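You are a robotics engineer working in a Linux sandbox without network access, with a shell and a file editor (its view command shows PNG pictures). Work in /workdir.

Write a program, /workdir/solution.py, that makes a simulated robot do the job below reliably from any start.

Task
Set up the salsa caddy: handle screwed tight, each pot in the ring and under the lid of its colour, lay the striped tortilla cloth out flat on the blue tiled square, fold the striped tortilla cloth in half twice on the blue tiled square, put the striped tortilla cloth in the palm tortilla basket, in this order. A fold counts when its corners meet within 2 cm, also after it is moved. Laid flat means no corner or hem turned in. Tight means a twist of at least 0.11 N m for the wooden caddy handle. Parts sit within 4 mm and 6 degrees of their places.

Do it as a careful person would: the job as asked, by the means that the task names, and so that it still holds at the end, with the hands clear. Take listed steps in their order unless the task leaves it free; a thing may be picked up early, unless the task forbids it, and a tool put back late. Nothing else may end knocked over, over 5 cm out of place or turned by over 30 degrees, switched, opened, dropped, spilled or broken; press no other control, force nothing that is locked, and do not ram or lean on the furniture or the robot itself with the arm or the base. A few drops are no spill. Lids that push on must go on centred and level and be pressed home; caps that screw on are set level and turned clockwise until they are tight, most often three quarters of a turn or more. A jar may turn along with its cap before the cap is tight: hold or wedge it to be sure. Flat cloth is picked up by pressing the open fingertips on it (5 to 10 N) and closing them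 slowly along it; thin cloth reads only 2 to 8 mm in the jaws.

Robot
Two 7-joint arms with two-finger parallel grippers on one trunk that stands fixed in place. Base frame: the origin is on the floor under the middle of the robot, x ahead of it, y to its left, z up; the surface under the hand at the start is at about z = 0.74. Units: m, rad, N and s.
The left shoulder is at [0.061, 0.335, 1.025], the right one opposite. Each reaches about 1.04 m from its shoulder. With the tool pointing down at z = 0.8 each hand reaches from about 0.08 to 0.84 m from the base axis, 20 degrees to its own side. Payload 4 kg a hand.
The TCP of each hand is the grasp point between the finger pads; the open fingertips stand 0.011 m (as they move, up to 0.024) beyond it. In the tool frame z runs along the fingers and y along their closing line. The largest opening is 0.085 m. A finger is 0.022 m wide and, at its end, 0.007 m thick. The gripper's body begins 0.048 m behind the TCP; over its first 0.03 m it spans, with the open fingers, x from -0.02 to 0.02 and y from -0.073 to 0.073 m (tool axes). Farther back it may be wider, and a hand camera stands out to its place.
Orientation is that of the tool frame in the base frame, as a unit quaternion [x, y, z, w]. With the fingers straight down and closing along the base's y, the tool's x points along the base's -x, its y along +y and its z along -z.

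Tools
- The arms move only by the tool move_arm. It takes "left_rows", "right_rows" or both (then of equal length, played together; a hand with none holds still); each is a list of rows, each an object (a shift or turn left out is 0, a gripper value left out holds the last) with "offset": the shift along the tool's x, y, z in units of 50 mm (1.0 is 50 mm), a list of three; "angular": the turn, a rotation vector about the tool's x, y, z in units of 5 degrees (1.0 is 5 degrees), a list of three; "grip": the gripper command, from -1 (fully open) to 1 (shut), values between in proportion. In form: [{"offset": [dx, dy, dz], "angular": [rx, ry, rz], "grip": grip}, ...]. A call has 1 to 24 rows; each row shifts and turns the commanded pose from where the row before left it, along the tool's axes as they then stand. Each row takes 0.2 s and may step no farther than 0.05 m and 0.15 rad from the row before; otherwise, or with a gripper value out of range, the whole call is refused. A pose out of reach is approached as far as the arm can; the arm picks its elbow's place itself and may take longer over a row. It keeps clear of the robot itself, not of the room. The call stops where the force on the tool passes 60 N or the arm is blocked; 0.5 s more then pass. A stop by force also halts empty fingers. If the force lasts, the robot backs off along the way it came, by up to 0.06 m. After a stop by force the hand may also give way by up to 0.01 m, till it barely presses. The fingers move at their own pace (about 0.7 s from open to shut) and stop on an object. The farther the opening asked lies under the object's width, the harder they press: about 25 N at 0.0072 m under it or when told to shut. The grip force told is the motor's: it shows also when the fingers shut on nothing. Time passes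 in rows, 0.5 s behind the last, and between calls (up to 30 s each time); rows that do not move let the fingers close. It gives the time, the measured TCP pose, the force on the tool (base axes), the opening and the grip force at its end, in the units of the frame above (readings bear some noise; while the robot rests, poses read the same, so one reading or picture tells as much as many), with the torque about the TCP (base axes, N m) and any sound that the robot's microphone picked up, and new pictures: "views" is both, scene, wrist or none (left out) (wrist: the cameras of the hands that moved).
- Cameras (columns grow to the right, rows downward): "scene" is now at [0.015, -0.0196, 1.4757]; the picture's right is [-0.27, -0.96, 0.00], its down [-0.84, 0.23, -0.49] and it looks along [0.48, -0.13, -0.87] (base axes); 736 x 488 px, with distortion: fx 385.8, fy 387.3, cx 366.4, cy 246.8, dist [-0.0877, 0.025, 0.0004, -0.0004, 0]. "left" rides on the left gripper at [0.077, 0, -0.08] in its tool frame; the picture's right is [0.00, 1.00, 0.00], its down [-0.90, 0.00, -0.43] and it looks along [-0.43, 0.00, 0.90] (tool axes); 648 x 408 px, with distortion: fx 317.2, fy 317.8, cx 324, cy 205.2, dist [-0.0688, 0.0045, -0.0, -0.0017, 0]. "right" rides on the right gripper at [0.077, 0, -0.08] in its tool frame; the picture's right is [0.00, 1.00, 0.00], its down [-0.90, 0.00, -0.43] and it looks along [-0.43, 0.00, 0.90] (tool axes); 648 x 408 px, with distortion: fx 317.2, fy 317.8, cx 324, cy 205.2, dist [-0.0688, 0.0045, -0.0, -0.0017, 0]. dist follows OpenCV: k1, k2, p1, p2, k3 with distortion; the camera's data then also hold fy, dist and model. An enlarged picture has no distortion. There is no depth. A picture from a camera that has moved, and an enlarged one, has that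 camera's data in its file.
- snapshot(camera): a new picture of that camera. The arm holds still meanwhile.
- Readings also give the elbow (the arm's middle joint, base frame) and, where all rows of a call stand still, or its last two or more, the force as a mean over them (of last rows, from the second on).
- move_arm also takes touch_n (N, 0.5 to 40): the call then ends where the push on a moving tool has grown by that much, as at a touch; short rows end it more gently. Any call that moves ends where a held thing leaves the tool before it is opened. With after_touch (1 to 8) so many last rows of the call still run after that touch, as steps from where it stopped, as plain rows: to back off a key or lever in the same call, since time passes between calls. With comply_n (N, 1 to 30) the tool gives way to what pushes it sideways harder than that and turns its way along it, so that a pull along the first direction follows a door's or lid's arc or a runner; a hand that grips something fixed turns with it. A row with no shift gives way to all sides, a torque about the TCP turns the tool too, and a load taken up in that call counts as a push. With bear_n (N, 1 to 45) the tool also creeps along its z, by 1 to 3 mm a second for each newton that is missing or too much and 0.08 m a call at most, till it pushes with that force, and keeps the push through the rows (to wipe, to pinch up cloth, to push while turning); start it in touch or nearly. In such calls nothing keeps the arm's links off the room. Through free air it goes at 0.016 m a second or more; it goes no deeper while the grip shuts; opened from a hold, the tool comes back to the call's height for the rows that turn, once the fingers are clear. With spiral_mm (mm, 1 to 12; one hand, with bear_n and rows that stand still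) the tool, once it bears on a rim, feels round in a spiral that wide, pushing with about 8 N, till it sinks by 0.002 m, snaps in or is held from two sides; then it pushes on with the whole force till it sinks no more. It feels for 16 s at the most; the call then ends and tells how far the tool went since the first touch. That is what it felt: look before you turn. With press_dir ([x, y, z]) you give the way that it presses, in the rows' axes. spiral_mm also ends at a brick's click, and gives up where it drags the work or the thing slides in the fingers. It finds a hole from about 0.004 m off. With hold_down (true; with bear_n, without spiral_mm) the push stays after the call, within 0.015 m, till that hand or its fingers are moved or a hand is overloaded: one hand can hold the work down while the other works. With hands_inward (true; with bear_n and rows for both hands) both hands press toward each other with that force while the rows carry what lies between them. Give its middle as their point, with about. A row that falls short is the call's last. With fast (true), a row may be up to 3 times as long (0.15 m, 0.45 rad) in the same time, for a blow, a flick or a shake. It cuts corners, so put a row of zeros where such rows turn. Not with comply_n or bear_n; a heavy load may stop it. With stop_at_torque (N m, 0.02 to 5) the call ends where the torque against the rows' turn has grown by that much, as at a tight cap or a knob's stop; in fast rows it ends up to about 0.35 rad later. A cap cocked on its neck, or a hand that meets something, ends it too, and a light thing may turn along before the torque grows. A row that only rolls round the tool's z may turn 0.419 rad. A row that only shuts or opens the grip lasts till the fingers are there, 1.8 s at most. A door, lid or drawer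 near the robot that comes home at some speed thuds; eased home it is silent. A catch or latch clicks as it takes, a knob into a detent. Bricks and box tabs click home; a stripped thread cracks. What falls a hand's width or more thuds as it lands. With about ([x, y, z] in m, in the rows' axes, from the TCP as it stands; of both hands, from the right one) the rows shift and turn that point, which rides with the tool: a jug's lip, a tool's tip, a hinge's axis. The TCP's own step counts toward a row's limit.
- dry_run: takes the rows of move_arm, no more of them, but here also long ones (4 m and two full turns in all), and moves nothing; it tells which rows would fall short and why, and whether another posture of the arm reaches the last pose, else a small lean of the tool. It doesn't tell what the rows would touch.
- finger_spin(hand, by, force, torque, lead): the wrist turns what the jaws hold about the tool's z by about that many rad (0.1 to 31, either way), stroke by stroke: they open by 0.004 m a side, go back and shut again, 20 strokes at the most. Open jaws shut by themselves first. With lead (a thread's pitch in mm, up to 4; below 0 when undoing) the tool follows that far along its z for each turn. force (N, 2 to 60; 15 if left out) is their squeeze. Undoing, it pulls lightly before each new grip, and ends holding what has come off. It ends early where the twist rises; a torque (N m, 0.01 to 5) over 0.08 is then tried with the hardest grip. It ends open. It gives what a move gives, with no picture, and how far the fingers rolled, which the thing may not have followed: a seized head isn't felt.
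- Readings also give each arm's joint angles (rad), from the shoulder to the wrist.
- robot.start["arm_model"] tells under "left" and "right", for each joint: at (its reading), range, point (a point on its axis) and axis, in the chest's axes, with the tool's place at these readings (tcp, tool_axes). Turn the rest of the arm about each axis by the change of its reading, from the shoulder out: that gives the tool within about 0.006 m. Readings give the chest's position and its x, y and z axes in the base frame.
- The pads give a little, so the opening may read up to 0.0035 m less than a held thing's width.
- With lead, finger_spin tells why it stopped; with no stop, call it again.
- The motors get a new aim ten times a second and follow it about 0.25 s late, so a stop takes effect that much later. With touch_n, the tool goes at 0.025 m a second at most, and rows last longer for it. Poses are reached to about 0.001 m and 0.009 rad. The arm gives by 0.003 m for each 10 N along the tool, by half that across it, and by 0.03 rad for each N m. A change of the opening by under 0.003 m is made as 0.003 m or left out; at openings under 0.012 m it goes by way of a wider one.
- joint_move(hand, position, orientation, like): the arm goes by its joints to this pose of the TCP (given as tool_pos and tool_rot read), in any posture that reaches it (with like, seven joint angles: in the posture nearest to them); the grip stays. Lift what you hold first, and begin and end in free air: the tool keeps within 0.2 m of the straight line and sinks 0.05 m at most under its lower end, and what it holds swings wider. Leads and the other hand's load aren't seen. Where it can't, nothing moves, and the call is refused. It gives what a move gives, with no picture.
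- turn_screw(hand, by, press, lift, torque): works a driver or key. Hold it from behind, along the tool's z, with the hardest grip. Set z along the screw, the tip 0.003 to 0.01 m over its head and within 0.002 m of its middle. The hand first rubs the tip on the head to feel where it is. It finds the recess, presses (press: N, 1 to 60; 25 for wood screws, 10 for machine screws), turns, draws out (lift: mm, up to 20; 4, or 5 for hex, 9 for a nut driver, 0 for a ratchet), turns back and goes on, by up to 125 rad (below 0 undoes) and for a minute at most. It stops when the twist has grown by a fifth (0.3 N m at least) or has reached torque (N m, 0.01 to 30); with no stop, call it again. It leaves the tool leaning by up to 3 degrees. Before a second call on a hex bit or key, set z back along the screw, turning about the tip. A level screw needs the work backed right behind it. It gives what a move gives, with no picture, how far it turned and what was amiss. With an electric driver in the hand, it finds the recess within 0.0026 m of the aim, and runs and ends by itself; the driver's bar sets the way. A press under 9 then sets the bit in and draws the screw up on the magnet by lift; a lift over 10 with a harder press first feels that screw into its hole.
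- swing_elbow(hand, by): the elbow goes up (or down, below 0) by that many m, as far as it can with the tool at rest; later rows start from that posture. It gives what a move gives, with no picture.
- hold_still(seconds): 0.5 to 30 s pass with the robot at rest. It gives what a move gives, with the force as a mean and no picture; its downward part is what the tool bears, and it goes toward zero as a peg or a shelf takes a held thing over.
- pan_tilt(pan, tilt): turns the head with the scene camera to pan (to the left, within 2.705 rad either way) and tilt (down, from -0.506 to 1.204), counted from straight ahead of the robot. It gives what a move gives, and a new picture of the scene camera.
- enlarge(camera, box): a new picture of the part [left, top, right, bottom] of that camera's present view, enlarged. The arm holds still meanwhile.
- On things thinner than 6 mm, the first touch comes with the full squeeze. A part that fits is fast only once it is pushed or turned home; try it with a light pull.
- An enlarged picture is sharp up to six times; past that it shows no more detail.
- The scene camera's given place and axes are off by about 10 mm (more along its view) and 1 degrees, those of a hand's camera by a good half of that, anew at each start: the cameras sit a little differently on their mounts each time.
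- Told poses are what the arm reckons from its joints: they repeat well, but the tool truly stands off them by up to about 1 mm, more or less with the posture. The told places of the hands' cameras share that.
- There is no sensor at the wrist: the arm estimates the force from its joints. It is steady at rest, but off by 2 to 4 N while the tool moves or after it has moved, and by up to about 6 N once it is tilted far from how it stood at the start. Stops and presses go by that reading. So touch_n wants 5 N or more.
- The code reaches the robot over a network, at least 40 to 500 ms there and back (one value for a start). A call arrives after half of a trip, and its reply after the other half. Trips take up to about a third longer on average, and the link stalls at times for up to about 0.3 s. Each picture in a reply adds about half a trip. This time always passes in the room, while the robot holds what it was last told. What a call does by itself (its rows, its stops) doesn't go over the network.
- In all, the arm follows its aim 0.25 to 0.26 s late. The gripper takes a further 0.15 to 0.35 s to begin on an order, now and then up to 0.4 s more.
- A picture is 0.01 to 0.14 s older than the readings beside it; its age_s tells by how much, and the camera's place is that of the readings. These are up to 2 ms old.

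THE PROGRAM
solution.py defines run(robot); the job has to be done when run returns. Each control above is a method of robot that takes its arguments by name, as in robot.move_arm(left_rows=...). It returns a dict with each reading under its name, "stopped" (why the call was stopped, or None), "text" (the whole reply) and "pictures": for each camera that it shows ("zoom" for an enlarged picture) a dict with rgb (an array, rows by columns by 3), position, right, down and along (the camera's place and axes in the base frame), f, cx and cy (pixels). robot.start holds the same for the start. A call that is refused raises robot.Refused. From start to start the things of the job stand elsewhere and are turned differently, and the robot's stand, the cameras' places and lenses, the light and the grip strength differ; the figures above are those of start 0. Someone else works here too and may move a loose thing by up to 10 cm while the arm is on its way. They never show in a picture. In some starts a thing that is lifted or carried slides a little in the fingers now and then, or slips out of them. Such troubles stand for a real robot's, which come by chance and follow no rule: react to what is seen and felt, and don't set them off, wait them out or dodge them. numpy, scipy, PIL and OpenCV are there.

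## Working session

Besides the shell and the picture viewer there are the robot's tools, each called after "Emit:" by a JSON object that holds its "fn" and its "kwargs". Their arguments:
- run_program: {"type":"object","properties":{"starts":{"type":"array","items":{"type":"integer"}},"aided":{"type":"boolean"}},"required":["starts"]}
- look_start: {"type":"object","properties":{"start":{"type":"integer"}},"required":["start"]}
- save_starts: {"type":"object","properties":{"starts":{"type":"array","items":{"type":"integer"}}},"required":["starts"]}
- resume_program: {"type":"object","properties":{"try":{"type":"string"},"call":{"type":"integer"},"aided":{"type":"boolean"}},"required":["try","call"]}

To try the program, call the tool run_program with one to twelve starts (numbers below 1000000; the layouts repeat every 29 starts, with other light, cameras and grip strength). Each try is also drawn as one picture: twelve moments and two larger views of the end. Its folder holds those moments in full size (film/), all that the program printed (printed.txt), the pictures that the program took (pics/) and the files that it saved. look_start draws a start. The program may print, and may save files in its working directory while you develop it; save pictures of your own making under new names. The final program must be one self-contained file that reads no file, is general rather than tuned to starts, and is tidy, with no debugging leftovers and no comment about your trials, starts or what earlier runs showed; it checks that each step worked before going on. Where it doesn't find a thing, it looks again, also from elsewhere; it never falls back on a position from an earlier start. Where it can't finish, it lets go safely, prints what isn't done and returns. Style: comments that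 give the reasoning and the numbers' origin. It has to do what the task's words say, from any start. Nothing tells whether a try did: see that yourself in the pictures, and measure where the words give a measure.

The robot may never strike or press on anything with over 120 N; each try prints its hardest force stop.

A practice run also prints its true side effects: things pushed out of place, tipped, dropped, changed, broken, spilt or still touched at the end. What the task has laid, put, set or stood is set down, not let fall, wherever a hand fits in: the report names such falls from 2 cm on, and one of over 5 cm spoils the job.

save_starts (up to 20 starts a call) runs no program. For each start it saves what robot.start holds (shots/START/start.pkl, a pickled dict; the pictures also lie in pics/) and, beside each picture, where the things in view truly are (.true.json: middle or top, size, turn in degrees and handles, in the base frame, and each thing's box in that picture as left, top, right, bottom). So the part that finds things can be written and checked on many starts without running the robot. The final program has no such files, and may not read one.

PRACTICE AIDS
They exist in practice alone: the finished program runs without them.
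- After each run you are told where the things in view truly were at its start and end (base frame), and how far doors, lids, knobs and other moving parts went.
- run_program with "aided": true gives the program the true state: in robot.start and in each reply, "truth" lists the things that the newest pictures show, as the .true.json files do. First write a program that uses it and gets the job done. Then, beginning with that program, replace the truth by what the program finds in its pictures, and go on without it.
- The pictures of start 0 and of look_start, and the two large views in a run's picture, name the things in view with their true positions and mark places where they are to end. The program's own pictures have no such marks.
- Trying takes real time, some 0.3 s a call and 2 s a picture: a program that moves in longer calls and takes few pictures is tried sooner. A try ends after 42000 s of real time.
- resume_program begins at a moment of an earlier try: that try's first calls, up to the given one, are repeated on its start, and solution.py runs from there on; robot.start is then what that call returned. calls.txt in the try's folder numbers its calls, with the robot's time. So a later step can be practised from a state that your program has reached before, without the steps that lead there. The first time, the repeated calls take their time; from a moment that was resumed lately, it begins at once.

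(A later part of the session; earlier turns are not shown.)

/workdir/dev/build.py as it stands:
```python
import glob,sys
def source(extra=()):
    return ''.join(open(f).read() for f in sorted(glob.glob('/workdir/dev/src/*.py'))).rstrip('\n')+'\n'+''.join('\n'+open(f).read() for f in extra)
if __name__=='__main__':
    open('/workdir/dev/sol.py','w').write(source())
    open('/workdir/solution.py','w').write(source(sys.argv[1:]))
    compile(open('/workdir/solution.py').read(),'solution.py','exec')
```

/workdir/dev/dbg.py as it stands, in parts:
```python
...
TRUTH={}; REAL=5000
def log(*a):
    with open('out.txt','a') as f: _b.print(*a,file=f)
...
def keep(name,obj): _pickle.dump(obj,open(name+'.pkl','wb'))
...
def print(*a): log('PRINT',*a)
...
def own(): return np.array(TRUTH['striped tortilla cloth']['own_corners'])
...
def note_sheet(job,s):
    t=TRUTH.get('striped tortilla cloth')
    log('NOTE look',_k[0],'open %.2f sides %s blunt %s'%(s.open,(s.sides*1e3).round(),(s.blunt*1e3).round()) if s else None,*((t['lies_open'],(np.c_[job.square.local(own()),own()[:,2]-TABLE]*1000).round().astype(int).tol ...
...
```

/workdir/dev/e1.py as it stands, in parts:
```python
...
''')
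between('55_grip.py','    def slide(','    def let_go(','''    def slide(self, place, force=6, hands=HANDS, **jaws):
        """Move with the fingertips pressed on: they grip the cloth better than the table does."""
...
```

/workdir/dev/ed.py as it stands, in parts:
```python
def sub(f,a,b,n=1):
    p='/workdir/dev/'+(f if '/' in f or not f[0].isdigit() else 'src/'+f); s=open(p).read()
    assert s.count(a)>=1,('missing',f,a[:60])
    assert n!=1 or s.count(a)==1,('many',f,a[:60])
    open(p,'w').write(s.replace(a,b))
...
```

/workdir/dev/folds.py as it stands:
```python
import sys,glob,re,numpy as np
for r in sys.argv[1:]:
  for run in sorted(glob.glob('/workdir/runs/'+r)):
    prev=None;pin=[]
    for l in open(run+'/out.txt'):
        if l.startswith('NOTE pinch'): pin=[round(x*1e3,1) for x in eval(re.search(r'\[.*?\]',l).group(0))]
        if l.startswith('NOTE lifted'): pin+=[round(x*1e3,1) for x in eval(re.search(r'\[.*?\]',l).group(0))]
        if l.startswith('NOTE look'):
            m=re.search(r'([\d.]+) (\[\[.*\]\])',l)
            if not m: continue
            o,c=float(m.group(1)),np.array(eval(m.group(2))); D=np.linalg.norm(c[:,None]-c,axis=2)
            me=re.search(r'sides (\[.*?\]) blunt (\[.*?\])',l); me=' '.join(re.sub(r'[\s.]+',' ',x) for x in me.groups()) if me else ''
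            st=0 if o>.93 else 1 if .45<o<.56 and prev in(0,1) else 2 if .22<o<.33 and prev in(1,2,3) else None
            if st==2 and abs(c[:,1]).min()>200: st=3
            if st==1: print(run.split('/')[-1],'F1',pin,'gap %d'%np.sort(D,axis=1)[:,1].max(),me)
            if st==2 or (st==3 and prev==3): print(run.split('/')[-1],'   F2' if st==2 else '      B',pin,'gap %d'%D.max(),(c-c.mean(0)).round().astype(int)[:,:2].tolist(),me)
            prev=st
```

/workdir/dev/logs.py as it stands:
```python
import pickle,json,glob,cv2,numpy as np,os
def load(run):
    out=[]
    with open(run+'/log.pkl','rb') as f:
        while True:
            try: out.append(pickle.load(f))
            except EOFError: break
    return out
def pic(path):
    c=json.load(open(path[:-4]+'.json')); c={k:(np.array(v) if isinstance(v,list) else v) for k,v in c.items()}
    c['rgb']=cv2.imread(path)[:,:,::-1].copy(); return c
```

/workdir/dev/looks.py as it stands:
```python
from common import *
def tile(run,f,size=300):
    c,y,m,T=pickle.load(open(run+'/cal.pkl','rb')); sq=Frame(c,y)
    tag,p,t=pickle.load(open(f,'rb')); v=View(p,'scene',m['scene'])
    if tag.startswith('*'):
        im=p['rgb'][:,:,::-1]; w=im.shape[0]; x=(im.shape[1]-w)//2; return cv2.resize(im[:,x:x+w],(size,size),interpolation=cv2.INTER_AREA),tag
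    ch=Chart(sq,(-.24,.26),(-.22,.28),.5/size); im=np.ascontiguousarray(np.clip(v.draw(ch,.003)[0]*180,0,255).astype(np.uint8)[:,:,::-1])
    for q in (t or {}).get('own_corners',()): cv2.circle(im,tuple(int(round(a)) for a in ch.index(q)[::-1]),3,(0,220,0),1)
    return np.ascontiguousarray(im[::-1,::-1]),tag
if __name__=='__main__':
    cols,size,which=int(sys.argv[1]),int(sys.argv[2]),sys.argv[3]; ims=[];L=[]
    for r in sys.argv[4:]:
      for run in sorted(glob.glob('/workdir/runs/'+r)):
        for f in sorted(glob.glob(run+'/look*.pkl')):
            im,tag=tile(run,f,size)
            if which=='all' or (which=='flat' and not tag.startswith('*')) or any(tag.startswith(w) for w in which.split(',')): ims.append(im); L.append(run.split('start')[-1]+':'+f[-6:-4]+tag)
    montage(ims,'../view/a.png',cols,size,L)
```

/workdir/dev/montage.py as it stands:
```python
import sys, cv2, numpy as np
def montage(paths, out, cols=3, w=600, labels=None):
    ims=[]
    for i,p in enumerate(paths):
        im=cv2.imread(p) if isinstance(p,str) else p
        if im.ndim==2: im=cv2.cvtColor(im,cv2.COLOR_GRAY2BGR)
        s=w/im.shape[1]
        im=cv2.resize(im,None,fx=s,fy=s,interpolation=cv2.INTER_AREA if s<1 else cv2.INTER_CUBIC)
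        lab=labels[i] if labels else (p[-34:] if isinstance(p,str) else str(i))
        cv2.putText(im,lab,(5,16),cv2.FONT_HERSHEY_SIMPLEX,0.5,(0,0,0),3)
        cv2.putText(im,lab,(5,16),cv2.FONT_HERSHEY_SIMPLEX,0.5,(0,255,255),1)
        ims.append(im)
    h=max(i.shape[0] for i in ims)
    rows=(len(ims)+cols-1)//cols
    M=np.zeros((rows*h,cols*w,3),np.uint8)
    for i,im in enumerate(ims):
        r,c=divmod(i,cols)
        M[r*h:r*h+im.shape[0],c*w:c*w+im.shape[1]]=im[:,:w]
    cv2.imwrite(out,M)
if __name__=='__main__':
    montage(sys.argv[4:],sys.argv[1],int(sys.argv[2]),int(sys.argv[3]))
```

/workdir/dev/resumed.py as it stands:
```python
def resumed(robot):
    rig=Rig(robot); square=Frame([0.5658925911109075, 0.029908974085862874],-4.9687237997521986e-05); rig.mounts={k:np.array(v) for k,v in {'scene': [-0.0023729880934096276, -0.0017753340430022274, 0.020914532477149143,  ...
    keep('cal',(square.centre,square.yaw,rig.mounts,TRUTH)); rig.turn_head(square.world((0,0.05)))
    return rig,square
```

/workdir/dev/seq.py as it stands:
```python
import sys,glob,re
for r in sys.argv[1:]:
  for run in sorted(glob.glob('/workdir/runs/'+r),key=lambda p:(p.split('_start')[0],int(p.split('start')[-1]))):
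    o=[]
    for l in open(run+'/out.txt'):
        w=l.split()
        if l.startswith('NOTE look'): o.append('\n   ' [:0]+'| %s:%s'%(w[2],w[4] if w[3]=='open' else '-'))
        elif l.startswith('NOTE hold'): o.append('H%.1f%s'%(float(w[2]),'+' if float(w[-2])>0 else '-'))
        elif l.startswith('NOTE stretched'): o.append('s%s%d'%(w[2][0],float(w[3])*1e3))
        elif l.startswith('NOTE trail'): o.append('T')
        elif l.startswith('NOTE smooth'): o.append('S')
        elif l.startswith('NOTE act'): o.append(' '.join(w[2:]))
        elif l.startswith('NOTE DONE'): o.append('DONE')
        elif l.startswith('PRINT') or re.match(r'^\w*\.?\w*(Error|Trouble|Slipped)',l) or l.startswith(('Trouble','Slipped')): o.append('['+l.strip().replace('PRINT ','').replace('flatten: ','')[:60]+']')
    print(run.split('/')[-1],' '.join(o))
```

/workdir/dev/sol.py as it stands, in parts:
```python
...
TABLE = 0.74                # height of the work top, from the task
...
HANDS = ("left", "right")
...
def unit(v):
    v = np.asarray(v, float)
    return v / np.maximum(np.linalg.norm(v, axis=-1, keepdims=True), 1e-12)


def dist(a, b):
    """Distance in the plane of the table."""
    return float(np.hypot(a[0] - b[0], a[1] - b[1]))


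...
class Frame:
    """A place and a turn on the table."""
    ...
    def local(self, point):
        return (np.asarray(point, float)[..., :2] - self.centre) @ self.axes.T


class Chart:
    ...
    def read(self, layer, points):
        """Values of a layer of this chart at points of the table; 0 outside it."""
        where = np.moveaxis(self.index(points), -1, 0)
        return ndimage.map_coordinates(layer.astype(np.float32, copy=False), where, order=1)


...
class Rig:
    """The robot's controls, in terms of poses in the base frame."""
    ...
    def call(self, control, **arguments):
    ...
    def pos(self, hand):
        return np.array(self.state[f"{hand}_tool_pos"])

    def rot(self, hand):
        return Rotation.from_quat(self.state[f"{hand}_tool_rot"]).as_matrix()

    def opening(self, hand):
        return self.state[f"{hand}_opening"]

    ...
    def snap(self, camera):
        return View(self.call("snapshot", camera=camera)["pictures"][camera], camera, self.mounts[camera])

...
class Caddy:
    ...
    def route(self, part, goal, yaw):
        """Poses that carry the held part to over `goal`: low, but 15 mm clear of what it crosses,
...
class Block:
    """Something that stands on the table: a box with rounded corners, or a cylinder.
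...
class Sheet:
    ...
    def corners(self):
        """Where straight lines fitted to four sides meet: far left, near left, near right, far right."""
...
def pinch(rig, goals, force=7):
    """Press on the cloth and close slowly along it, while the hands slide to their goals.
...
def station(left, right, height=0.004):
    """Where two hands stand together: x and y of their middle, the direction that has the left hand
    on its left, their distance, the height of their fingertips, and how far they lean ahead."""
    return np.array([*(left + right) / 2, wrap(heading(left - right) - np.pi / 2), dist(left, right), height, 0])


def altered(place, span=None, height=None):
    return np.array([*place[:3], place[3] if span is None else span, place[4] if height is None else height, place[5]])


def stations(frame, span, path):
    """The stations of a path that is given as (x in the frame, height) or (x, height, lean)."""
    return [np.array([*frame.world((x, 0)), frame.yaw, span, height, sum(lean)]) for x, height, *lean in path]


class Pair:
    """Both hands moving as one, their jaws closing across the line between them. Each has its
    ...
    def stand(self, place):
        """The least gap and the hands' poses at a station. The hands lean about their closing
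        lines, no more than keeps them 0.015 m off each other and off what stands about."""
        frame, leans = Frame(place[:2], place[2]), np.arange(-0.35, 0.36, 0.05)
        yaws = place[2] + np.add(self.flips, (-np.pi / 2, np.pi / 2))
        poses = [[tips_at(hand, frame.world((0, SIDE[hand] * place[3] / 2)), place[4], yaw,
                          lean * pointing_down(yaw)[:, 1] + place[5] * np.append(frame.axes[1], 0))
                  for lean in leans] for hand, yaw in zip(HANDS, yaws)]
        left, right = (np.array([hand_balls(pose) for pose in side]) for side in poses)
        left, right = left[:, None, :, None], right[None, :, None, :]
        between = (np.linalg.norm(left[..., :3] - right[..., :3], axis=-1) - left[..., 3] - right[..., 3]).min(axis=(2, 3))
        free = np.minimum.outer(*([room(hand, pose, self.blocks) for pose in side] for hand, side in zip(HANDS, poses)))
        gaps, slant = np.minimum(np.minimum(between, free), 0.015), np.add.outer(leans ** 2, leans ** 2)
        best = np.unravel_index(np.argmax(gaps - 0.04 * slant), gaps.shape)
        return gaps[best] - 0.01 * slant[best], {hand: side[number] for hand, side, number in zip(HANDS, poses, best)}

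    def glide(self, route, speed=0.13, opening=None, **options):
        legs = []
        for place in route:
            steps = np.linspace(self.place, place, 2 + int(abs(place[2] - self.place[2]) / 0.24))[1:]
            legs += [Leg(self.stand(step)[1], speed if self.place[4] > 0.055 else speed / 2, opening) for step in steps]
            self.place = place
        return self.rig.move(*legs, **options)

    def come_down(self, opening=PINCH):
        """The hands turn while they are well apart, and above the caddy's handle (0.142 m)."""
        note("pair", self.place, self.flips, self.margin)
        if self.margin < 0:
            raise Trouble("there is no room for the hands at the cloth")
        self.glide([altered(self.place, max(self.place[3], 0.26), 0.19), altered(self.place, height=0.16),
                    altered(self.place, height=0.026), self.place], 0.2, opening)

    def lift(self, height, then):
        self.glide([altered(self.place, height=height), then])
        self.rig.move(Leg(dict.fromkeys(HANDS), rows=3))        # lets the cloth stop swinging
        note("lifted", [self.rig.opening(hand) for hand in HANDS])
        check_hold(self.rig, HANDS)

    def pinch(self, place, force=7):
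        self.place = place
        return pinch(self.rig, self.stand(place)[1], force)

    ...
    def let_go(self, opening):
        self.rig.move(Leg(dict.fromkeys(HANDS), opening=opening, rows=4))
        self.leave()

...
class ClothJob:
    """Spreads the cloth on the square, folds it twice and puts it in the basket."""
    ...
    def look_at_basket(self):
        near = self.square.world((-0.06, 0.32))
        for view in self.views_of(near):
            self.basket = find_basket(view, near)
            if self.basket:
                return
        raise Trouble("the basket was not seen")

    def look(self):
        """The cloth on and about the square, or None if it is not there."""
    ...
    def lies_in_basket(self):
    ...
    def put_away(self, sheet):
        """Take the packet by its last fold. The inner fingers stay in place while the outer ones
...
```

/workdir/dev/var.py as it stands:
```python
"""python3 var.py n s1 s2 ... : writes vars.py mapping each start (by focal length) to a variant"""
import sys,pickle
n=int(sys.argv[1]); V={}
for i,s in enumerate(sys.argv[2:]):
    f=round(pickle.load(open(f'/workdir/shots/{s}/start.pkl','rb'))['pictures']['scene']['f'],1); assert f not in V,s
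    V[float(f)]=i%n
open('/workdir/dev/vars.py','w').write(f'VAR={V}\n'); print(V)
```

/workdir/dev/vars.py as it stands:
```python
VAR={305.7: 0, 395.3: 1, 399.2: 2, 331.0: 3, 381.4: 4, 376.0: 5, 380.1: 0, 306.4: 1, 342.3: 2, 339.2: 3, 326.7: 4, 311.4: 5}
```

```bash
cd /workdir/dev; python3 seq.py '073*' | cut -c1-620; python3 folds.py '073*' | cut -c1-200; grep PEEK ../runs/073*/out.txt | cut -c12-140; for s in ../runs/073*; do grep -o "t=[0-9.]* real=[0-9]*" $s/out.txt | tail -1; done
```

```text
073_start130 | 1:0.02 | 2:0.32 H0.8- sT114 | 3:0.58 H1.4+ sT215 | 4:0.96 S1:20 | 5:0.97 | 6:0.49 | 7:0.26 | 8:0.25 | 9:0.26 | 10:0.26
073_start132 | 1:- | 2:0.40 H0.8- sT101 | 3:0.49 H1.5+ | 4:0.97 S2:16 | 5:0.99 S0:14 | 6:1.00 | 7:0.50 | 8:0.27
073_start133 | 1:- | 2:0.39 H0.4+ sT140 | 3:0.42 H0.5+ sT188 | 4:0.44 H0.4+ sT187 | 5:0.46 H1.0+ sT208 | 6:0.46 H1.1+ sT188 | 7:0.51 H1.0+ sT179 | 8:0.43 H0.8+ sT194 | 9:0.53 H1.3+ [TimeoutError]
073_start140 | 1:- | 2:0.38 H0.4- sT158 | 3:0.61 H1.0+ sT193 | 4:0.85 H1.3+ sT207 | 5:0.87 S0:65 | 6:0.94 S3:16 | 7:0.94 H1.5+ | 8:0.97 | 9:0.50 | 10:0.27 | 11:0.26 | 12:0.26 | 13:0.26
073_start159 | 1:0.02 | 2:0.35 H0.6- sT193 | 3:0.32 H0.7+ sT157 | 4:0.35 H0.8- sT210 | 5:0.34 H1.0+ sT194 | 6:0.44 H1.4- | 7:0.45 H1.4- | 8:0.45 H1.5- | 9:0.45 H1.3- | 10:0.39 T [TimeoutError]
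073_start161 | 1:- | 2:0.24 T | 3:0.45 H0.9- sT143 | 4:0.78 H1.4+ sF228 | 5:0.98 S1:24 | 6:0.98 | 7:0.50
073_start162 | 1:- | 2:0.40 H0.9+ sT166 | 3:0.47 H0.5- | 4:0.17 T [a pose was out of reach] | 5:0.33 H1.0+ H0.7+ T | 6:0.36 T | 7:0.22 H1.0- sT205 | 8:0.23 T [a pose was out of reach] | 9:0.36 H0.7- H0.6- H0.6- sT196 | 10:0.18 T | 11:0.28 T [TimeoutError]
073_start169 | 1:- | 2:0.42 H0.8+ sT104 | 3:0.64 H1.4+ sF226 | 4:0.67 H1.2+ | 5:0.70 H1.3+ sT160 | 6:0.82 H1.4+ | 7:0.71 H1.2+ sT182 | 8:0.91 S3:35 | 9:0.95 S1:27 | 10:0.98 | 11:0.51 [TimeoutError]
073_start130 F1 [2.0, 2.0, 2.0, 2.0] gap 11 [295 146 299 139 ] [ 4 5 5 10 ]
073_start130    F2 [3.1, 2.4, 2.7, 2.4] gap 15 [[6, 7], [4, -5], [-6, 1], [-6, -2]] [147 156 152 143 ] [6 8 6 8 ]
073_start130    F2 [0.0, 0.0] gap 15 [[7, 6], [5, -4], [-5, 0], [-6, -2]] [145 155 146 146 ] [ 3 10 5 4 ]
073_start130    F2 [0.0, 0.0] gap 16 [[7, 7], [5, -5], [-6, 1], [-6, -3]] [146 154 144 147 ] [5 9 4 4 ]
073_start130    F2 [0.0, 0.0] gap 15 [[6, 7], [5, -4], [-6, 0], [-6, -3]] [146 158 145 146 ] [5 9 4 4 ]
073_start132 F1 [2.1, 2.1, 2.1, 2.1] gap 10 [297 145 297 146 ] [1 7 4 2 ]
073_start132    F2 [3.2, 2.7, 3.2, 2.7] gap 52 [[23, 14], [-16, -20], [-5, 4], [-3, 2]] [162 156 152 142 ] [ 5 16 4 9 ]
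073_start140 F1 [2.0, 1.6, 2.0, 1.6] gap 12 [293 145 294 146 ] [7 3 4 3 ]
073_start140    F2 [2.9, 3.2, 2.9, 3.2] gap 36 [[-14, -4], [20, 8], [1, 2], [-8, -6]] [154 154 154 147 ] [ 7 10 3 12 ]
073_start140    F2 [0.0, 0.0] gap 36 [[-14, -5], [20, 9], [1, 2], [-7, -6]] [151 155 151 147 ] [ 5 12 3 10 ]
073_start140    F2 [0.0, 0.0] gap 36 [[-13, -6], [19, 10], [1, 2], [-6, -6]] [151 155 150 148 ] [ 6 12 4 9 ]
073_start140    F2 [0.0, 0.0] gap 36 [[-13, -8], [18, 12], [1, 2], [-6, -6]] [150 155 149 149 ] [ 7 12 3 10 ]
073_start161 F1 [2.1, 2.1, 2.1, 2.1] gap 77 [284 147 296 145 ] [ 3 7 10 2 ]
073_start169 F1 [1.7, 1.7, 1.7, 1.7] gap 7 [297 145 299 148 ] [3 6 9 3 ]
_start130/out.txt:PEEK [[148, 147, 1], [144, -90, 1], [-145, -118, 6], [-149, 144, 1]]
_start130/out.txt:PEEK [[135, 265, 78], [137, 183, 43], [-141, 168, 36], [-138, 185, 36]]
_start130/out.txt:PEEK [[126, 88, 1], [122, 80, 1], [-101, 99, 1], [-98, 98, 2]]
_start130/out.txt:PEEK [[-145, 101, 45], [-147, 89, 45], [-156, 97, 49], [-178, 94, 50]]
_start130/out.txt:PEEK [[-53, 108, 1], [-55, 96, 2], [-65, 102, 1], [-65, 99, 2]]
_start130/out.txt:PEEK [[-68, 106, 1], [-70, 95, 2], [-80, 100, 1], [-81, 97, 2]]
_start130/out.txt:PEEK [[-84, 103, 1], [-86, 91, 2], [-97, 97, 1], [-97, 93, 2]]
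_start132/out.txt:PEEK [[153, 128, 4], [145, -135, 1], [-148, -127, 6], [-141, 133, 8]]
_start132/out.txt:PEEK [[151, 181, 37], [145, 171, 35], [-136, 139, 41], [-141, 180, 39]]
_start132/out.txt:PEEK [[121, 75, 5], [124, 69, 2], [-114, 74, 1], [-106, 77, 9]]
_start132/out.txt:PEEK [[-147, 85, 52], [-152, 53, 24], [-151, 74, 46], [-190, 77, 46]]
_start140/out.txt:PEEK [[-149, 130, 2], [144, 129, 1], [141, -134, 1], [-147, -124, 2]]
_start140/out.txt:PEEK [[-150, 176, 40], [144, 167, 34], [144, 166, 35], [-140, 163, 39]]
_start140/out.txt:PEEK [[-111, 75, 1], [112, 71, 2], [123, 70, 3], [-108, 71, 1]]
_start140/out.txt:PEEK [[-190, 74, 39], [-156, 82, 49], [-175, 83, 43], [-181, 71, 40]]
_start140/out.txt:PEEK [[-72, 76, 1], [-38, 88, 1], [-57, 83, 1], [-66, 75, 1]]
_start140/out.txt:PEEK [[-88, 69, 1], [-54, 83, 1], [-73, 76, 1], [-81, 68, 1]]
_start140/out.txt:PEEK [[-108, 57, 1], [-76, 74, 1], [-94, 66, 1], [-101, 57, 1]]
_start161/out.txt:PEEK [[142, 130, 1], [-151, 116, 6], [-153, -131, 12], [140, -131, 1]]
_start161/out.txt:PEEK [[148, 181, 38], [-142, 194, 45], [-149, 105, 92], [133, 158, 36]]
_start169/out.txt:PEEK [[-148, -125, 1], [-150, 133, 1], [143, 141, 1], [145, -122, 2]]
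_start169/out.txt:PEEK [[-148, 167, 39], [-143, 168, 45], [148, 181, 38], [144, 160, 41]]
_start169/out.txt:PEEK [[-119, 77, 2], [-106, 82, 1], [113, 83, 1], [124, 72, 1]]
_start169/out.txt:PEEK [[-166, 94, 42], [-168, 85, 56], [-155, 84, 45], [-169, 59, 22]]
t=382.2 real=1621
t=312.2 real=1290
t=522.1 real=2700
t=508.2 real=2258
t=488.2 real=2706
t=266.9 real=1127
t=513.8 real=2721
t=514.6 real=2718
```

```bash
cd /workdir/dev && python3 lk.py 7 270 073 133:2-9 159:2-10 162:2-11
```

```text
(no output)
```

View /workdir/view/a.png

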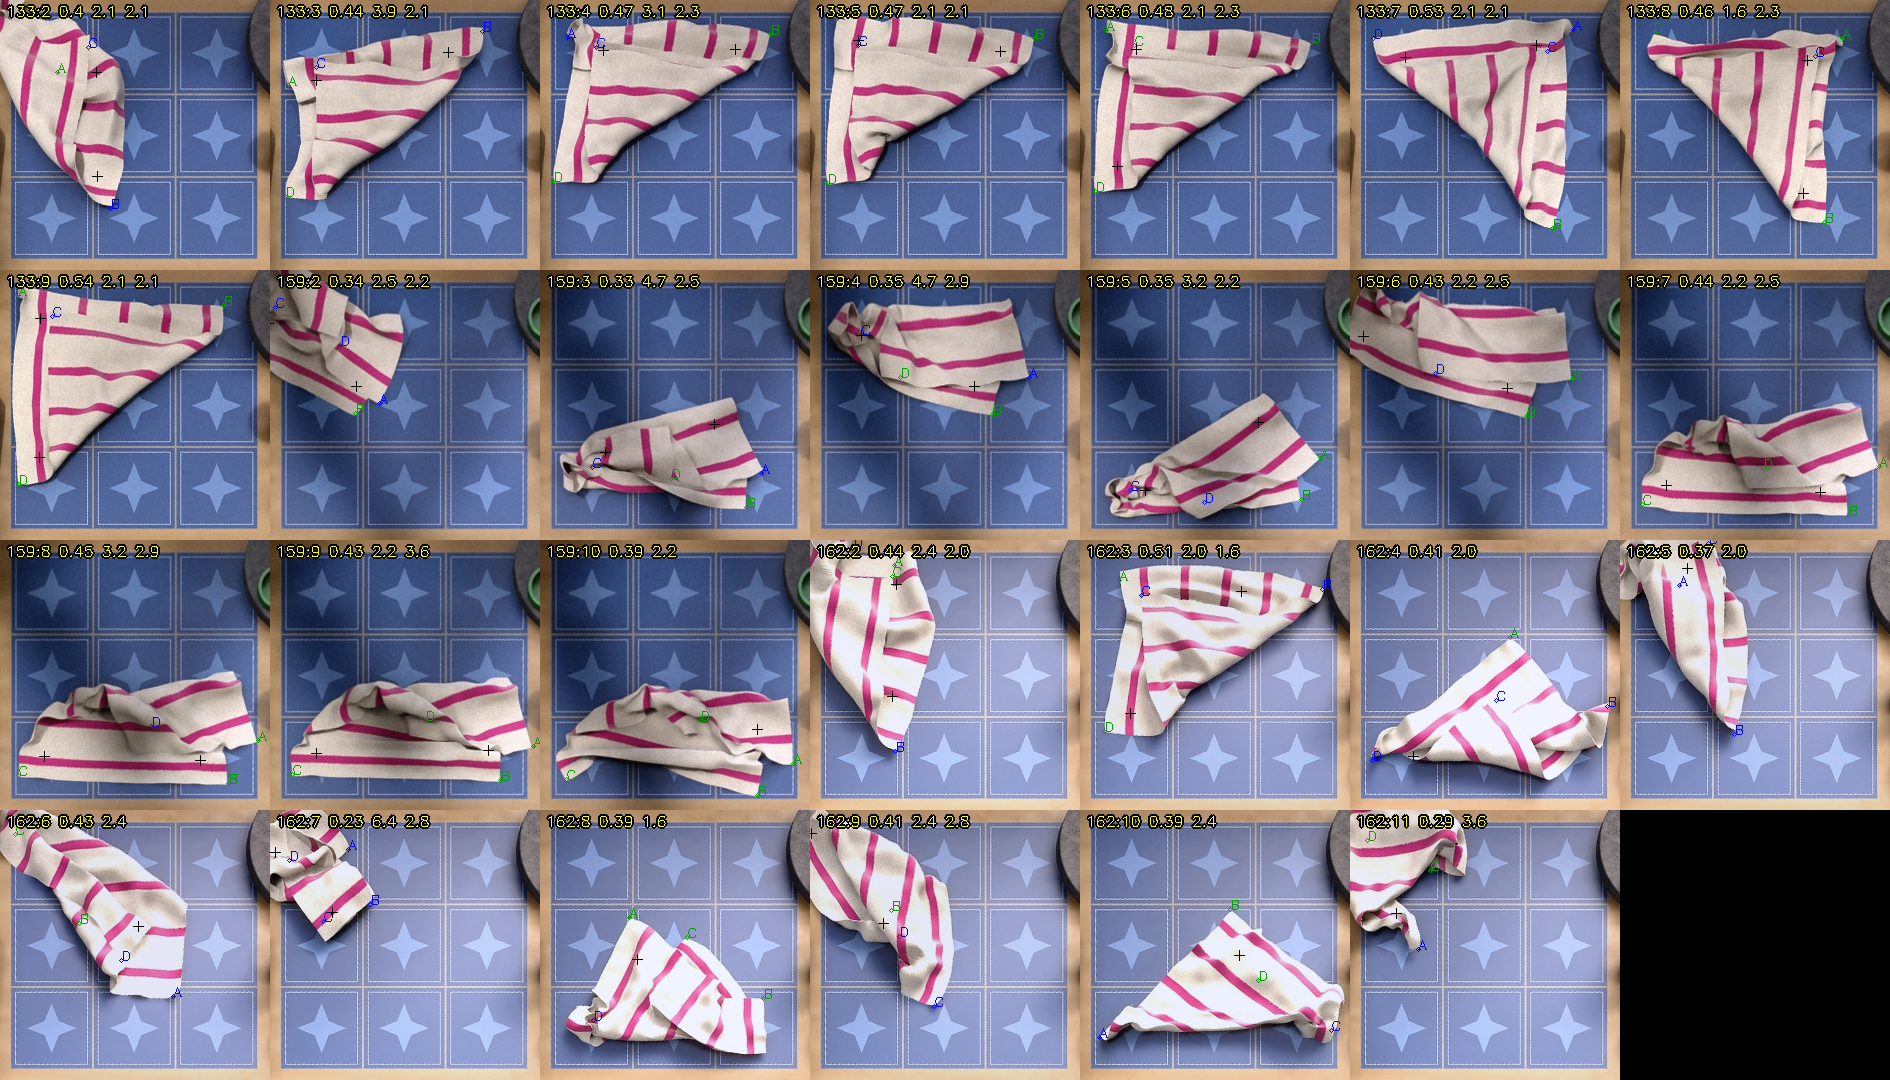

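```bash
cd /workdir/dev && cat > pk.py <<'EOF'
"""pk.py RUNNO start:peekindex,... : crops of the peek pictures"""
import sys,glob,re,cv2,numpy as np
from common import montage
ims=[];L=[]
for a in sys.argv[3:]:
    s,ks=a.split(':'); run=f'/workdir/runs/{sys.argv[2]}_start{s}'
    lines=open(run+'/out.txt').read().split('\n')
    n=0; idx=[]
    for l in lines:
        if re.match(r'  #\d+ snapshot left',l): n+=1
        if l.startswith('PEEK'): idx.append(n)
    pics=sorted(p for p in glob.glob(run+'/pics/*_left.*') if not p.endswith('json'))
    off=len(pics)-n
    for k in ks.split(','):
        im=cv2.imread(pics[off+idx[int(k)]-1]); ims.append(cv2.resize(im[130:408,185:463],(470,470),interpolation=cv2.INTER_CUBIC)); L.append(f'{s}:{k}')
montage(ims,'../view/a.png',int(sys.argv[1]),470,L)
EOF
python3 pk.py 4 073 130:2,3 132:2,3 140:2,3 169:2,3 161:0,1 130:4 140:4
```

```text
(no output)
```

View /workdir/view/a.png

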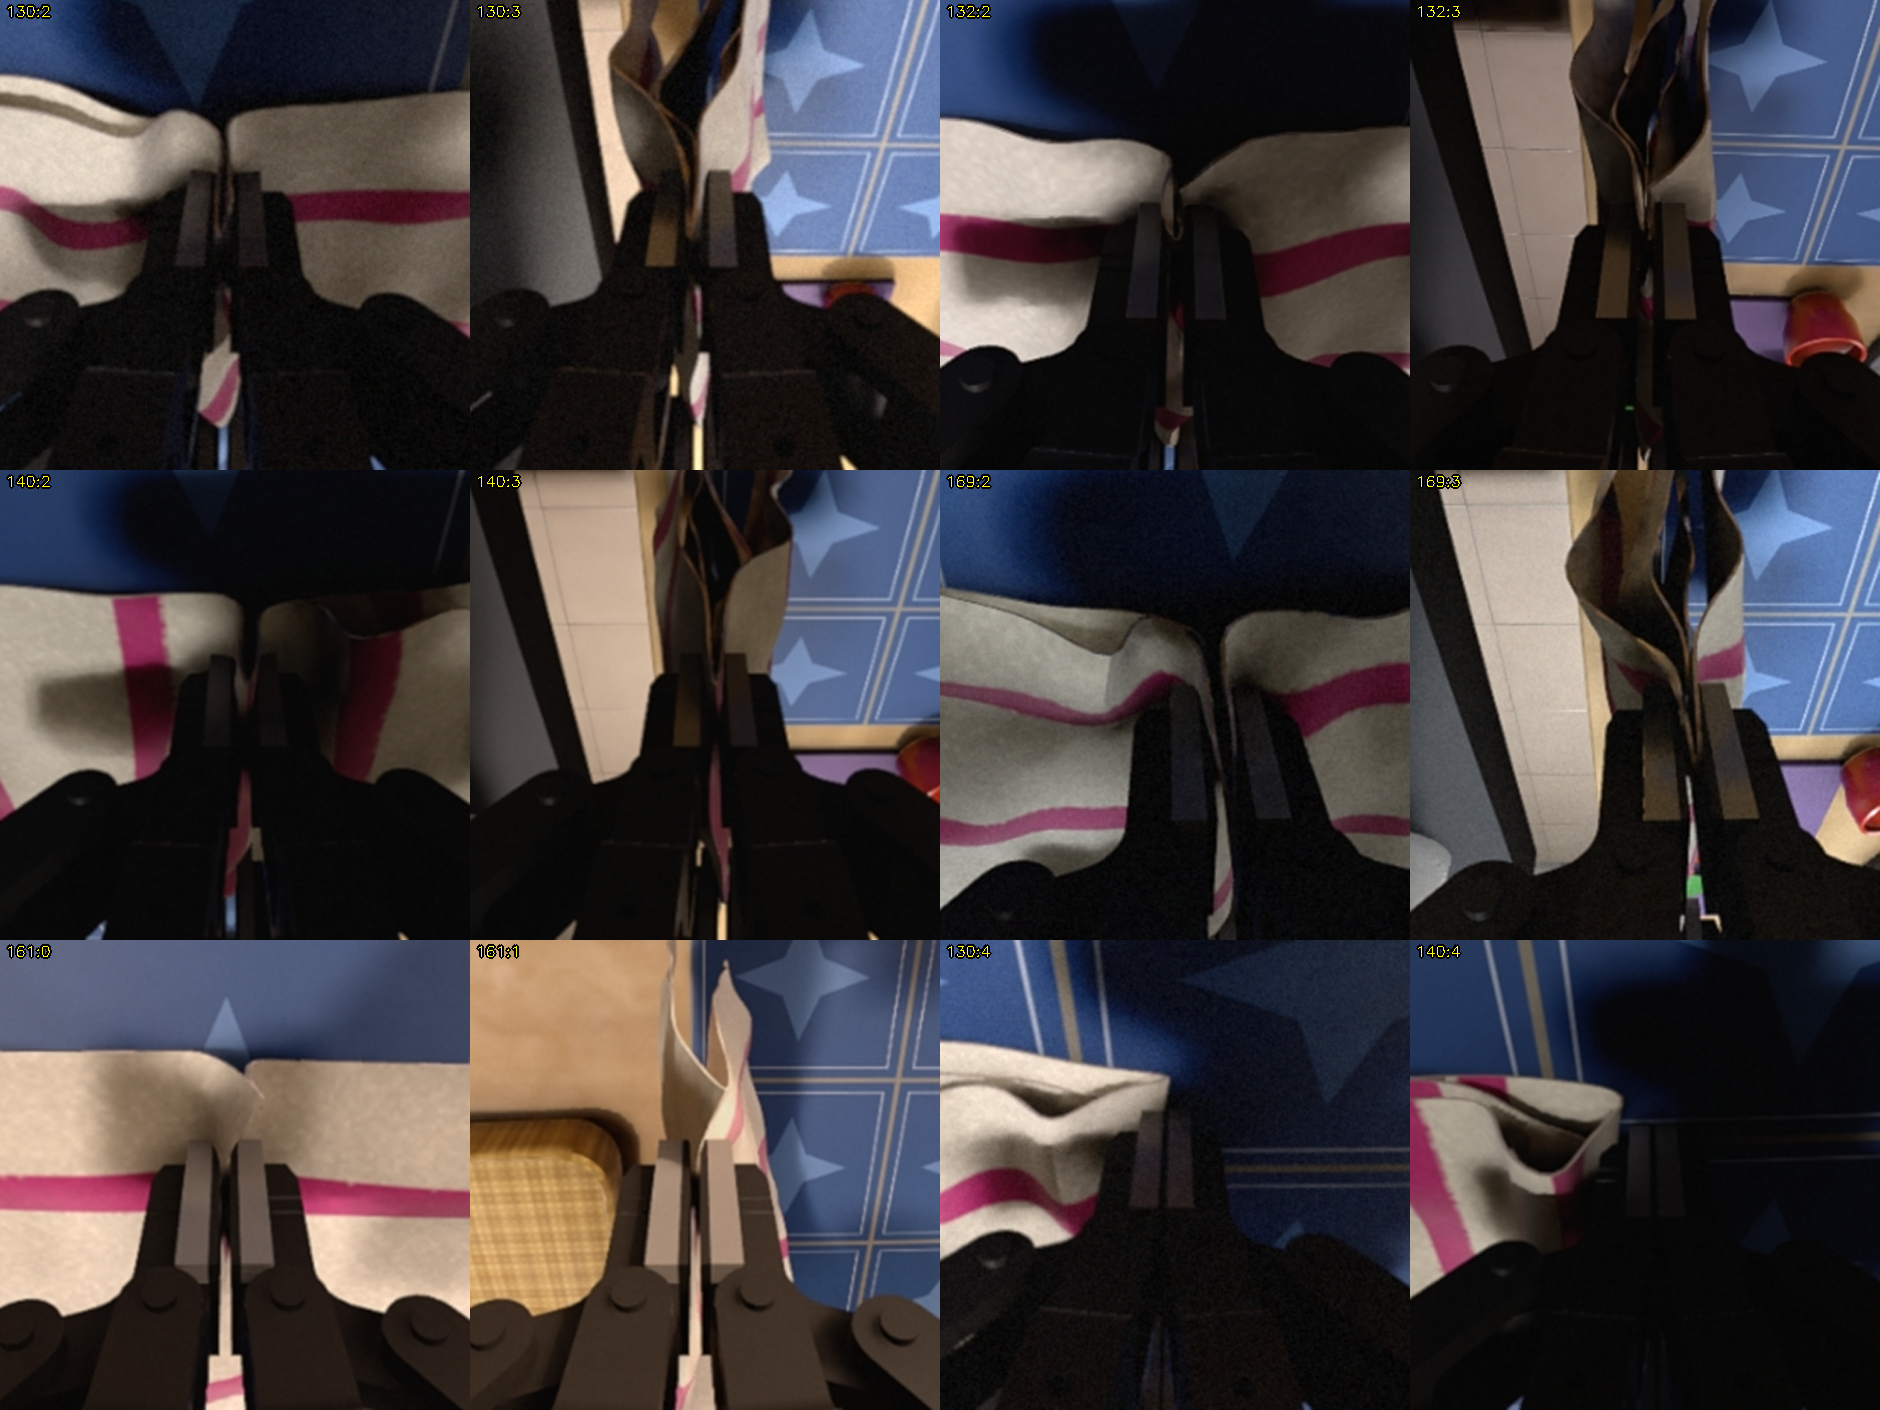

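```bash
cd /workdir/dev && for s in 130 132 140 169; do grep -B1 -E "NOTE look [0-9]+ open 0.(49|50|51|26|27)" ../runs/073_start$s/out.txt | cut -c1-170 | tail -14 | grep -v "^--" | head -6; done; cat res.py | cut -c1-300
cat > res.py <<'EOF'
"""res.py RUN...: resumed.py holds these tries' calibrations, chosen by the head's place"""
import sys,pickle,numpy as np
C=[]
for r in sys.argv[1:]:
    c,y,m,T=pickle.load(open(f'/workdir/runs/{r}/cal.pkl','rb'))
    import glob
    f=pickle.load(open(sorted(glob.glob(f'/workdir/runs/{r}/look*.pkl'))[0],'rb'))[1]
    C.append((list(map(float,c)),float(y),{k:list(map(float,v)) for k,v in m.items()},T['stone caddy base']['centre'][:2]))
open('resumed.py','w').write('CALS=%r\n'%C+'''def resumed(robot):
    rig=Rig(robot); rig.head=rig.call('snapshot',camera='scene')['pictures']['scene']
    c,y,m,b=min(CALS,key=lambda e:dist(e[3],TRUTH['stone caddy base']['centre']))
    square=Frame(c,y); rig.mounts={k:np.array(v) for k,v in m.items()}
    keep('cal',(square.centre,square.yaw,rig.mounts,TRUTH))
    return rig,square
''')
EOF
python3 res.py 073_start130 073_start132 073_start169 072_start125
```

```text
  #113 enlarge scene
NOTE look 6 open 0.49 sides [295. 146. 299. 139.] blunt [ 4.  5.  5. 10.] 0.48 [[155, 80, 1], [145, 74, 1], [-145, 83, 1], [-140, 88, 1]]
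  #129 enlarge scene
NOTE look 7 open 0.26 sides [147. 156. 152. 143.] blunt [6. 8. 6. 8.] 0.26 [[-53, 108, 1], [-55, 96, 2], [-65, 102, 1], [-65, 99, 2]]
  #154 enlarge scene
NOTE look 9 open 0.26 sides [146. 154. 144. 147.] blunt [5. 9. 4. 4.] 0.26 [[-84, 103, 1], [-86, 91, 2], [-97, 97, 1], [-97, 93, 2]]
NOTE basket 0.2047 [0.3931 0.3945] 0.0698
NOTE look 3 open 0.49 sides [230. 191. 293. 173.] blunt [32. 14. 21.  9.] 0.49 [[139, -34, 1], [-148, -78, 1], [-10, 84, 15], [147, 84, 9]]
  #125 enlarge scene
NOTE look 7 open 0.50 sides [297. 145. 297. 146.] blunt [1. 7. 4. 2.] 0.49 [[151, 74, 5], [149, 72, 2], [-149, 67, 1], [-144, 72, 9]]
  #142 enlarge scene
NOTE look 8 open 0.27 sides [162. 156. 152. 142.] blunt [ 5. 16.  4.  9.] 0.26 [[-39, 89, 3], [-78, 54, 1], [-67, 79, 1], [-65, 76, 9]]
  #165 enlarge scene
NOTE look 9 open 0.50 sides [293. 145. 294. 146.] blunt [7. 3. 4. 3.] 0.51 [[-146, 71, 1], [146, 71, 1], [154, 61, 2], [-140, 68, 1]]
  #180 enlarge scene
NOTE look 10 open 0.27 sides [154. 154. 154. 147.] blunt [ 7. 10.  3. 12.] 0.25 [[-72, 76, 1], [-38, 88, 1], [-57, 83, 1], [-66, 75, 1]]
  #193 enlarge scene
NOTE look 11 open 0.26 sides [151. 155. 151. 147.] blunt [ 5. 12.  3. 10.] 0.24 [[-88, 69, 1], [-54, 83, 1], [-73, 76, 1], [-81, 68, 1]]
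  #203 enlarge scene
NOTE look 11 open 0.51 sides [297. 145. 299. 148.] blunt [3. 6. 9. 3.] 0.51 [[-151, 66, 1], [-146, 72, 1], [147, 75, 2], [145, 71, 1]]
"""python3 res.py RUN : writes resumed.py with that run's calibration"""
import sys,pickle,glob,numpy as np
run='/workdir/runs/'+sys.argv[1]
c,y,m,T=pickle.load(open(run+'/cal.pkl','rb'))
open('/workdir/dev/resumed.py','w').write(f'''def resumed(robot):
    rig=Rig(robot); square=Frame({c.tolist()},{y}); rig.mounts={{k:np.array(v) for k,v in { {k:v.tolist() for k,v in m.items()} }.items()}}
    keep('cal',(square.centre,square.yaw,rig.mounts,TRUTH)); rig.turn_head(square.world((0,0.05)))
    return rig,square
''')
```

```bash
cd /workdir/dev && cat > v2.py <<'EOF'
import os
ORDER=[]
def st(rig,sq,tag,cam='left'):
    if cam: rig.snap(cam)
    c=np.c_[sq.local(own()),own()[:,2]-TABLE]*1000
    c=c[ORDER]; hand=np.r_[sq.local(rig.pos('left')+.024*rig.rot('left')[:,2]),0]*1e3
    log('ST',tag,'gap %.0f'%np.linalg.norm(c[:,None]-c,axis=2).max(),(c-(hand if cam else 0)).round().astype(int).tolist(),[round(rig.opening(h)*1e3,1) for h in HANDS])
def fold2(c,s,W,F,il,ir,path,rel=.022):
    rig,sq=c.rig,c.square
    left, right = s.corners[[0, 1]].mean(axis=0), s.corners[[2, 3]].mean(axis=0); across = unit(right - left)
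    start=station(left+il*across,right-ir*across); route=stations(c.spot,start[3],path)
    pair=Pair(rig,c.blocks,[start,route[0],altered(route[-1],height=.05)]); pair.come_down(W)
    pair.pinch(start,F); st(rig,sq,'pinch')
    pair.lift(route[0][4],route[0]); st(rig,sq,'hang')
    pair.glide(route[1:-1],.1); st(rig,sq,'down')
    pair.glide(route[-1:],.1); st(rig,sq,'drag')
    pair.let_go(rel)
LAYB=[(-0.2,0.175),(-0.195,0.14),(-0.11,0.105),(-0.02,0.03,.3),(0.065,0.012,.5)]
def run(robot):
    rig,sq=resumed(robot)
    try:
        c=ClothJob(rig,sq,np.array(TRUTH['stone caddy base']['centre'][:2]))
        ORDER[:]={559:[0,1,2,3],585:[0,1,2,3],603:[2,3,0,1],689:[0,1,2,3]}[round(TRUTH['stone caddy base']['centre'][0]*1e3)]
        s=c.look(); c.look_at_basket()
        v=VARS[os.urandom(1)[0]%len(VARS)]; log('ST VAR',v[:4])
        fold2(c,s,*v); s=c.look(); note_sheet(c,s); st(rig,sq,'laid',None)
        if AWAY: c.put_away(s); c.look(); log('ST in',c.lies_in_basket()); st(rig,sq,'basket',None)
    except Exception: log(_tb.format_exc())
    log('ST real %.0f'%(_time.time()-_t0))
EOF
echo "AWAY=1; VARS=[(.04,16,.04,.016,LAYB)]" > var.py; python3 build.py dbg.py resumed.py v2.py var.py
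```

```text
(no output)
```

Emit:
{"fn": "resume_program", "kwargs": {"try": "073_start132", "call": 125, "aided": true}}

```text
start 132: the program ran to its end; ended at 270 s after 6 calls; force stops 0; side effects: none; picture: runs/074_start132/film.png
truly, at the start (base frame, m): stone caddy base middle [0.585, -0.22, 0.756], turned -90.0 degrees; red salsa pot middle [0.423, -0.136, 0.769], turned -94.0 degrees; red pot lid middle [0.322, -0.246, 0.763], turned -91.0 degrees; green salsa pot middle [0.402, -0.247, 0.769], turned -91.0 degrees; green pot lid middle [0.276, -0.321, 0.762], turned -172.0 degrees; white cream pot middle [0.401, -0.325, 0.769], turned -91.0 degrees; white pot lid middle [0.323, -0.168, 0.763], turned -91.0 degrees; wooden caddy handle middle [0.39, -0.403, 0.81], turned -91.0 degrees; striped tortilla cloth middle [0.668, 0.474, 0.757], its own corners [[0.78, 0.442, 0.75], [0.714, 0.498, 0.742], [0.665, 0.478, 0.771], [0.723, 0.442, 0.779]], 20% lying open; blue tiled square top [0.465, 0.08, 0.74], turned 90.0 degrees; tortilla basket top [0.393, 0.397, 0.745], turned -87.0 degrees; palm tortilla basket middle [0.393, 0.397, 0.76], turned -87.0 degrees; purple prep board middle [0.362, -0.283, 0.744], turned -91.0 degrees; caddy leaflet middle [0.835, 0.104, 0.873], turned -86.0 degrees
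truly, at the end (base frame, m): stone caddy base middle [0.585, -0.22, 0.756], turned -90.0 degrees; red salsa pot middle [0.423, -0.136, 0.769], turned -94.0 degrees; red pot lid middle [0.322, -0.246, 0.763], turned -91.0 degrees; green salsa pot middle [0.402, -0.247, 0.769], turned -91.0 degrees; green pot lid middle [0.276, -0.321, 0.762], turned -172.0 degrees; white cream pot middle [0.401, -0.325, 0.769], turned -91.0 degrees; white pot lid middle [0.323, -0.168, 0.763], turned -91.0 degrees; wooden caddy handle middle [0.39, -0.403, 0.81], turned -91.0 degrees; striped tortilla cloth middle [0.466, 0.083, 0.742], its own corners [[0.616, 0.154, 0.745], [0.614, 0.152, 0.742], [0.316, 0.148, 0.741], [0.321, 0.153, 0.749]], 49% lying open; blue tiled square top [0.465, 0.08, 0.74], turned 90.0 degrees; tortilla basket top [0.393, 0.397, 0.745], turned -87.0 degrees; palm tortilla basket middle [0.393, 0.397, 0.76], turned -87.0 degrees; purple prep board middle [0.362, -0.283, 0.744], turned -91.0 degrees
```

Emit:
{"fn": "resume_program", "kwargs": {"try": "073_start130", "call": 113, "aided": true}}

```text
start 130: the program ran to its end; ended at 271 s after 6 calls; force stops 0; side effects: none; picture: runs/075_start130/film.png
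truly, at the start (base frame, m): stone caddy base middle [0.559, -0.22, 0.756], turned -84.0 degrees; red salsa pot middle [0.363, -0.186, 0.769], turned 141.0 degrees; red pot lid middle [0.283, -0.288, 0.763], turned -88.0 degrees; green salsa pot middle [0.275, -0.47, 0.769], turned 65.0 degrees; green pot lid middle [0.285, -0.366, 0.763], turned -88.0 degrees; white cream pot middle [0.365, -0.363, 0.769], turned -88.0 degrees; white pot lid middle [0.28, -0.21, 0.763], turned -88.0 degrees; wooden caddy handle middle [0.357, -0.442, 0.81], turned -88.0 degrees; striped tortilla cloth middle [0.605, 0.383, 0.756], its own corners [[0.729, 0.35, 0.766], [0.675, 0.429, 0.743], [0.564, 0.349, 0.747], [0.629, 0.351, 0.747]], 24% lying open; blue tiled square top [0.415, 0.03, 0.74], turned 90.0 degrees; tortilla basket top [0.34, 0.361, 0.745], turned -88.0 degrees; palm tortilla basket middle [0.34, 0.361, 0.76], turned -88.0 degrees; caddy leaflet middle [0.821, -0.075, 0.873], turned -90.0 degrees; purple prep board middle [0.324, -0.322, 0.744], turned -88.0 degrees
truly, at the end (base frame, m): stone caddy base middle [0.559, -0.22, 0.756], turned -84.0 degrees; red salsa pot middle [0.363, -0.186, 0.769], turned 141.0 degrees; red pot lid middle [0.283, -0.288, 0.763], turned -88.0 degrees; green salsa pot middle [0.275, -0.47, 0.769], turned 65.0 degrees; green pot lid middle [0.285, -0.366, 0.763], turned -88.0 degrees; white cream pot middle [0.365, -0.363, 0.769], turned -88.0 degrees; white pot lid middle [0.28, -0.21, 0.763], turned -88.0 degrees; wooden caddy handle middle [0.357, -0.442, 0.81], turned -88.0 degrees; striped tortilla cloth middle [0.417, 0.043, 0.743], its own corners [[0.57, 0.111, 0.741], [0.56, 0.105, 0.741], [0.27, 0.113, 0.741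], [0.275, 0.118, 0.741]], 48% lying open; blue tiled square top [0.415, 0.03, 0.74], turned 90.0 degrees; tortilla basket top [0.34, 0.361, 0.745], turned -88.0 degrees; palm tortilla basket middle [0.34, 0.361, 0.76], turned -88.0 degrees; purple prep board middle [0.324, -0.322, 0.744], turned -88.0 degrees
```

```bash
cd /workdir/runs; grep -hE "^ST|Error|Trouble|NOTE look" 074*/out.txt 075*/out.txt | cut -c1-200; ls -l --time-style=full-iso 074*/out.txt 075*/out.txt
```

```text
ST VAR (0.04, 16, 0.04, 0.016)
    raise Trouble("there is no room for the hands at the cloth")
<run_path>.Trouble: there is no room for the hands at the cloth
ST real 928
ST VAR (0.04, 16, 0.04, 0.016)
    raise Trouble("there is no room for the hands at the cloth")
<run_path>.Trouble: there is no room for the hands at the cloth
ST real 948
-rw-r--r-- 1 agent agent 1386 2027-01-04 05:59:04.405034459 +0000 074_start132/out.txt
-rw-r--r-- 1 agent agent 1394 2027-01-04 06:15:58.053900674 +0000 075_start130/out.txt
```

```bash
cd /workdir/dev && python3 - <<'EOF'
from ed import *
sub('55_grip.py','np.arange(-0.35, 0.36, 0.05)','np.arange(-0.45, 0.46, 0.05)')
sub('v2.py','LAYB=[(-0.2,0.175),(-0.195,0.14),(-0.11,0.105),(-0.02,0.03,.3),(0.065,0.012,.5)]','LAYB=[(-0.205,0.175),(-0.2,0.14),(-0.12,0.105),(-0.035,0.03,.3),(0.05,0.012,.45)]')
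sub('v2.py','[start,route[0],altered(route[-1],height=.05)])','[start,route[0]])')
EOF
python3 build.py dbg.py resumed.py v2.py var.py; python3 - <<'EOF'
exec(open('/workdir/dev/sol.py').read())
B=[Block(Frame((2,2)),.1,0,.1)]
for sp in (.07,.08,.09,.1): print(sp,Pair(None,B,[station(np.array([.45,.05+sp]),np.array([.45,.05]))]).margin)
EOF
```

```text
0.07 0.011298043336814754
0.08 0.012875
0.09 0.013474999999999999
0.1 0.013682383022466722
```

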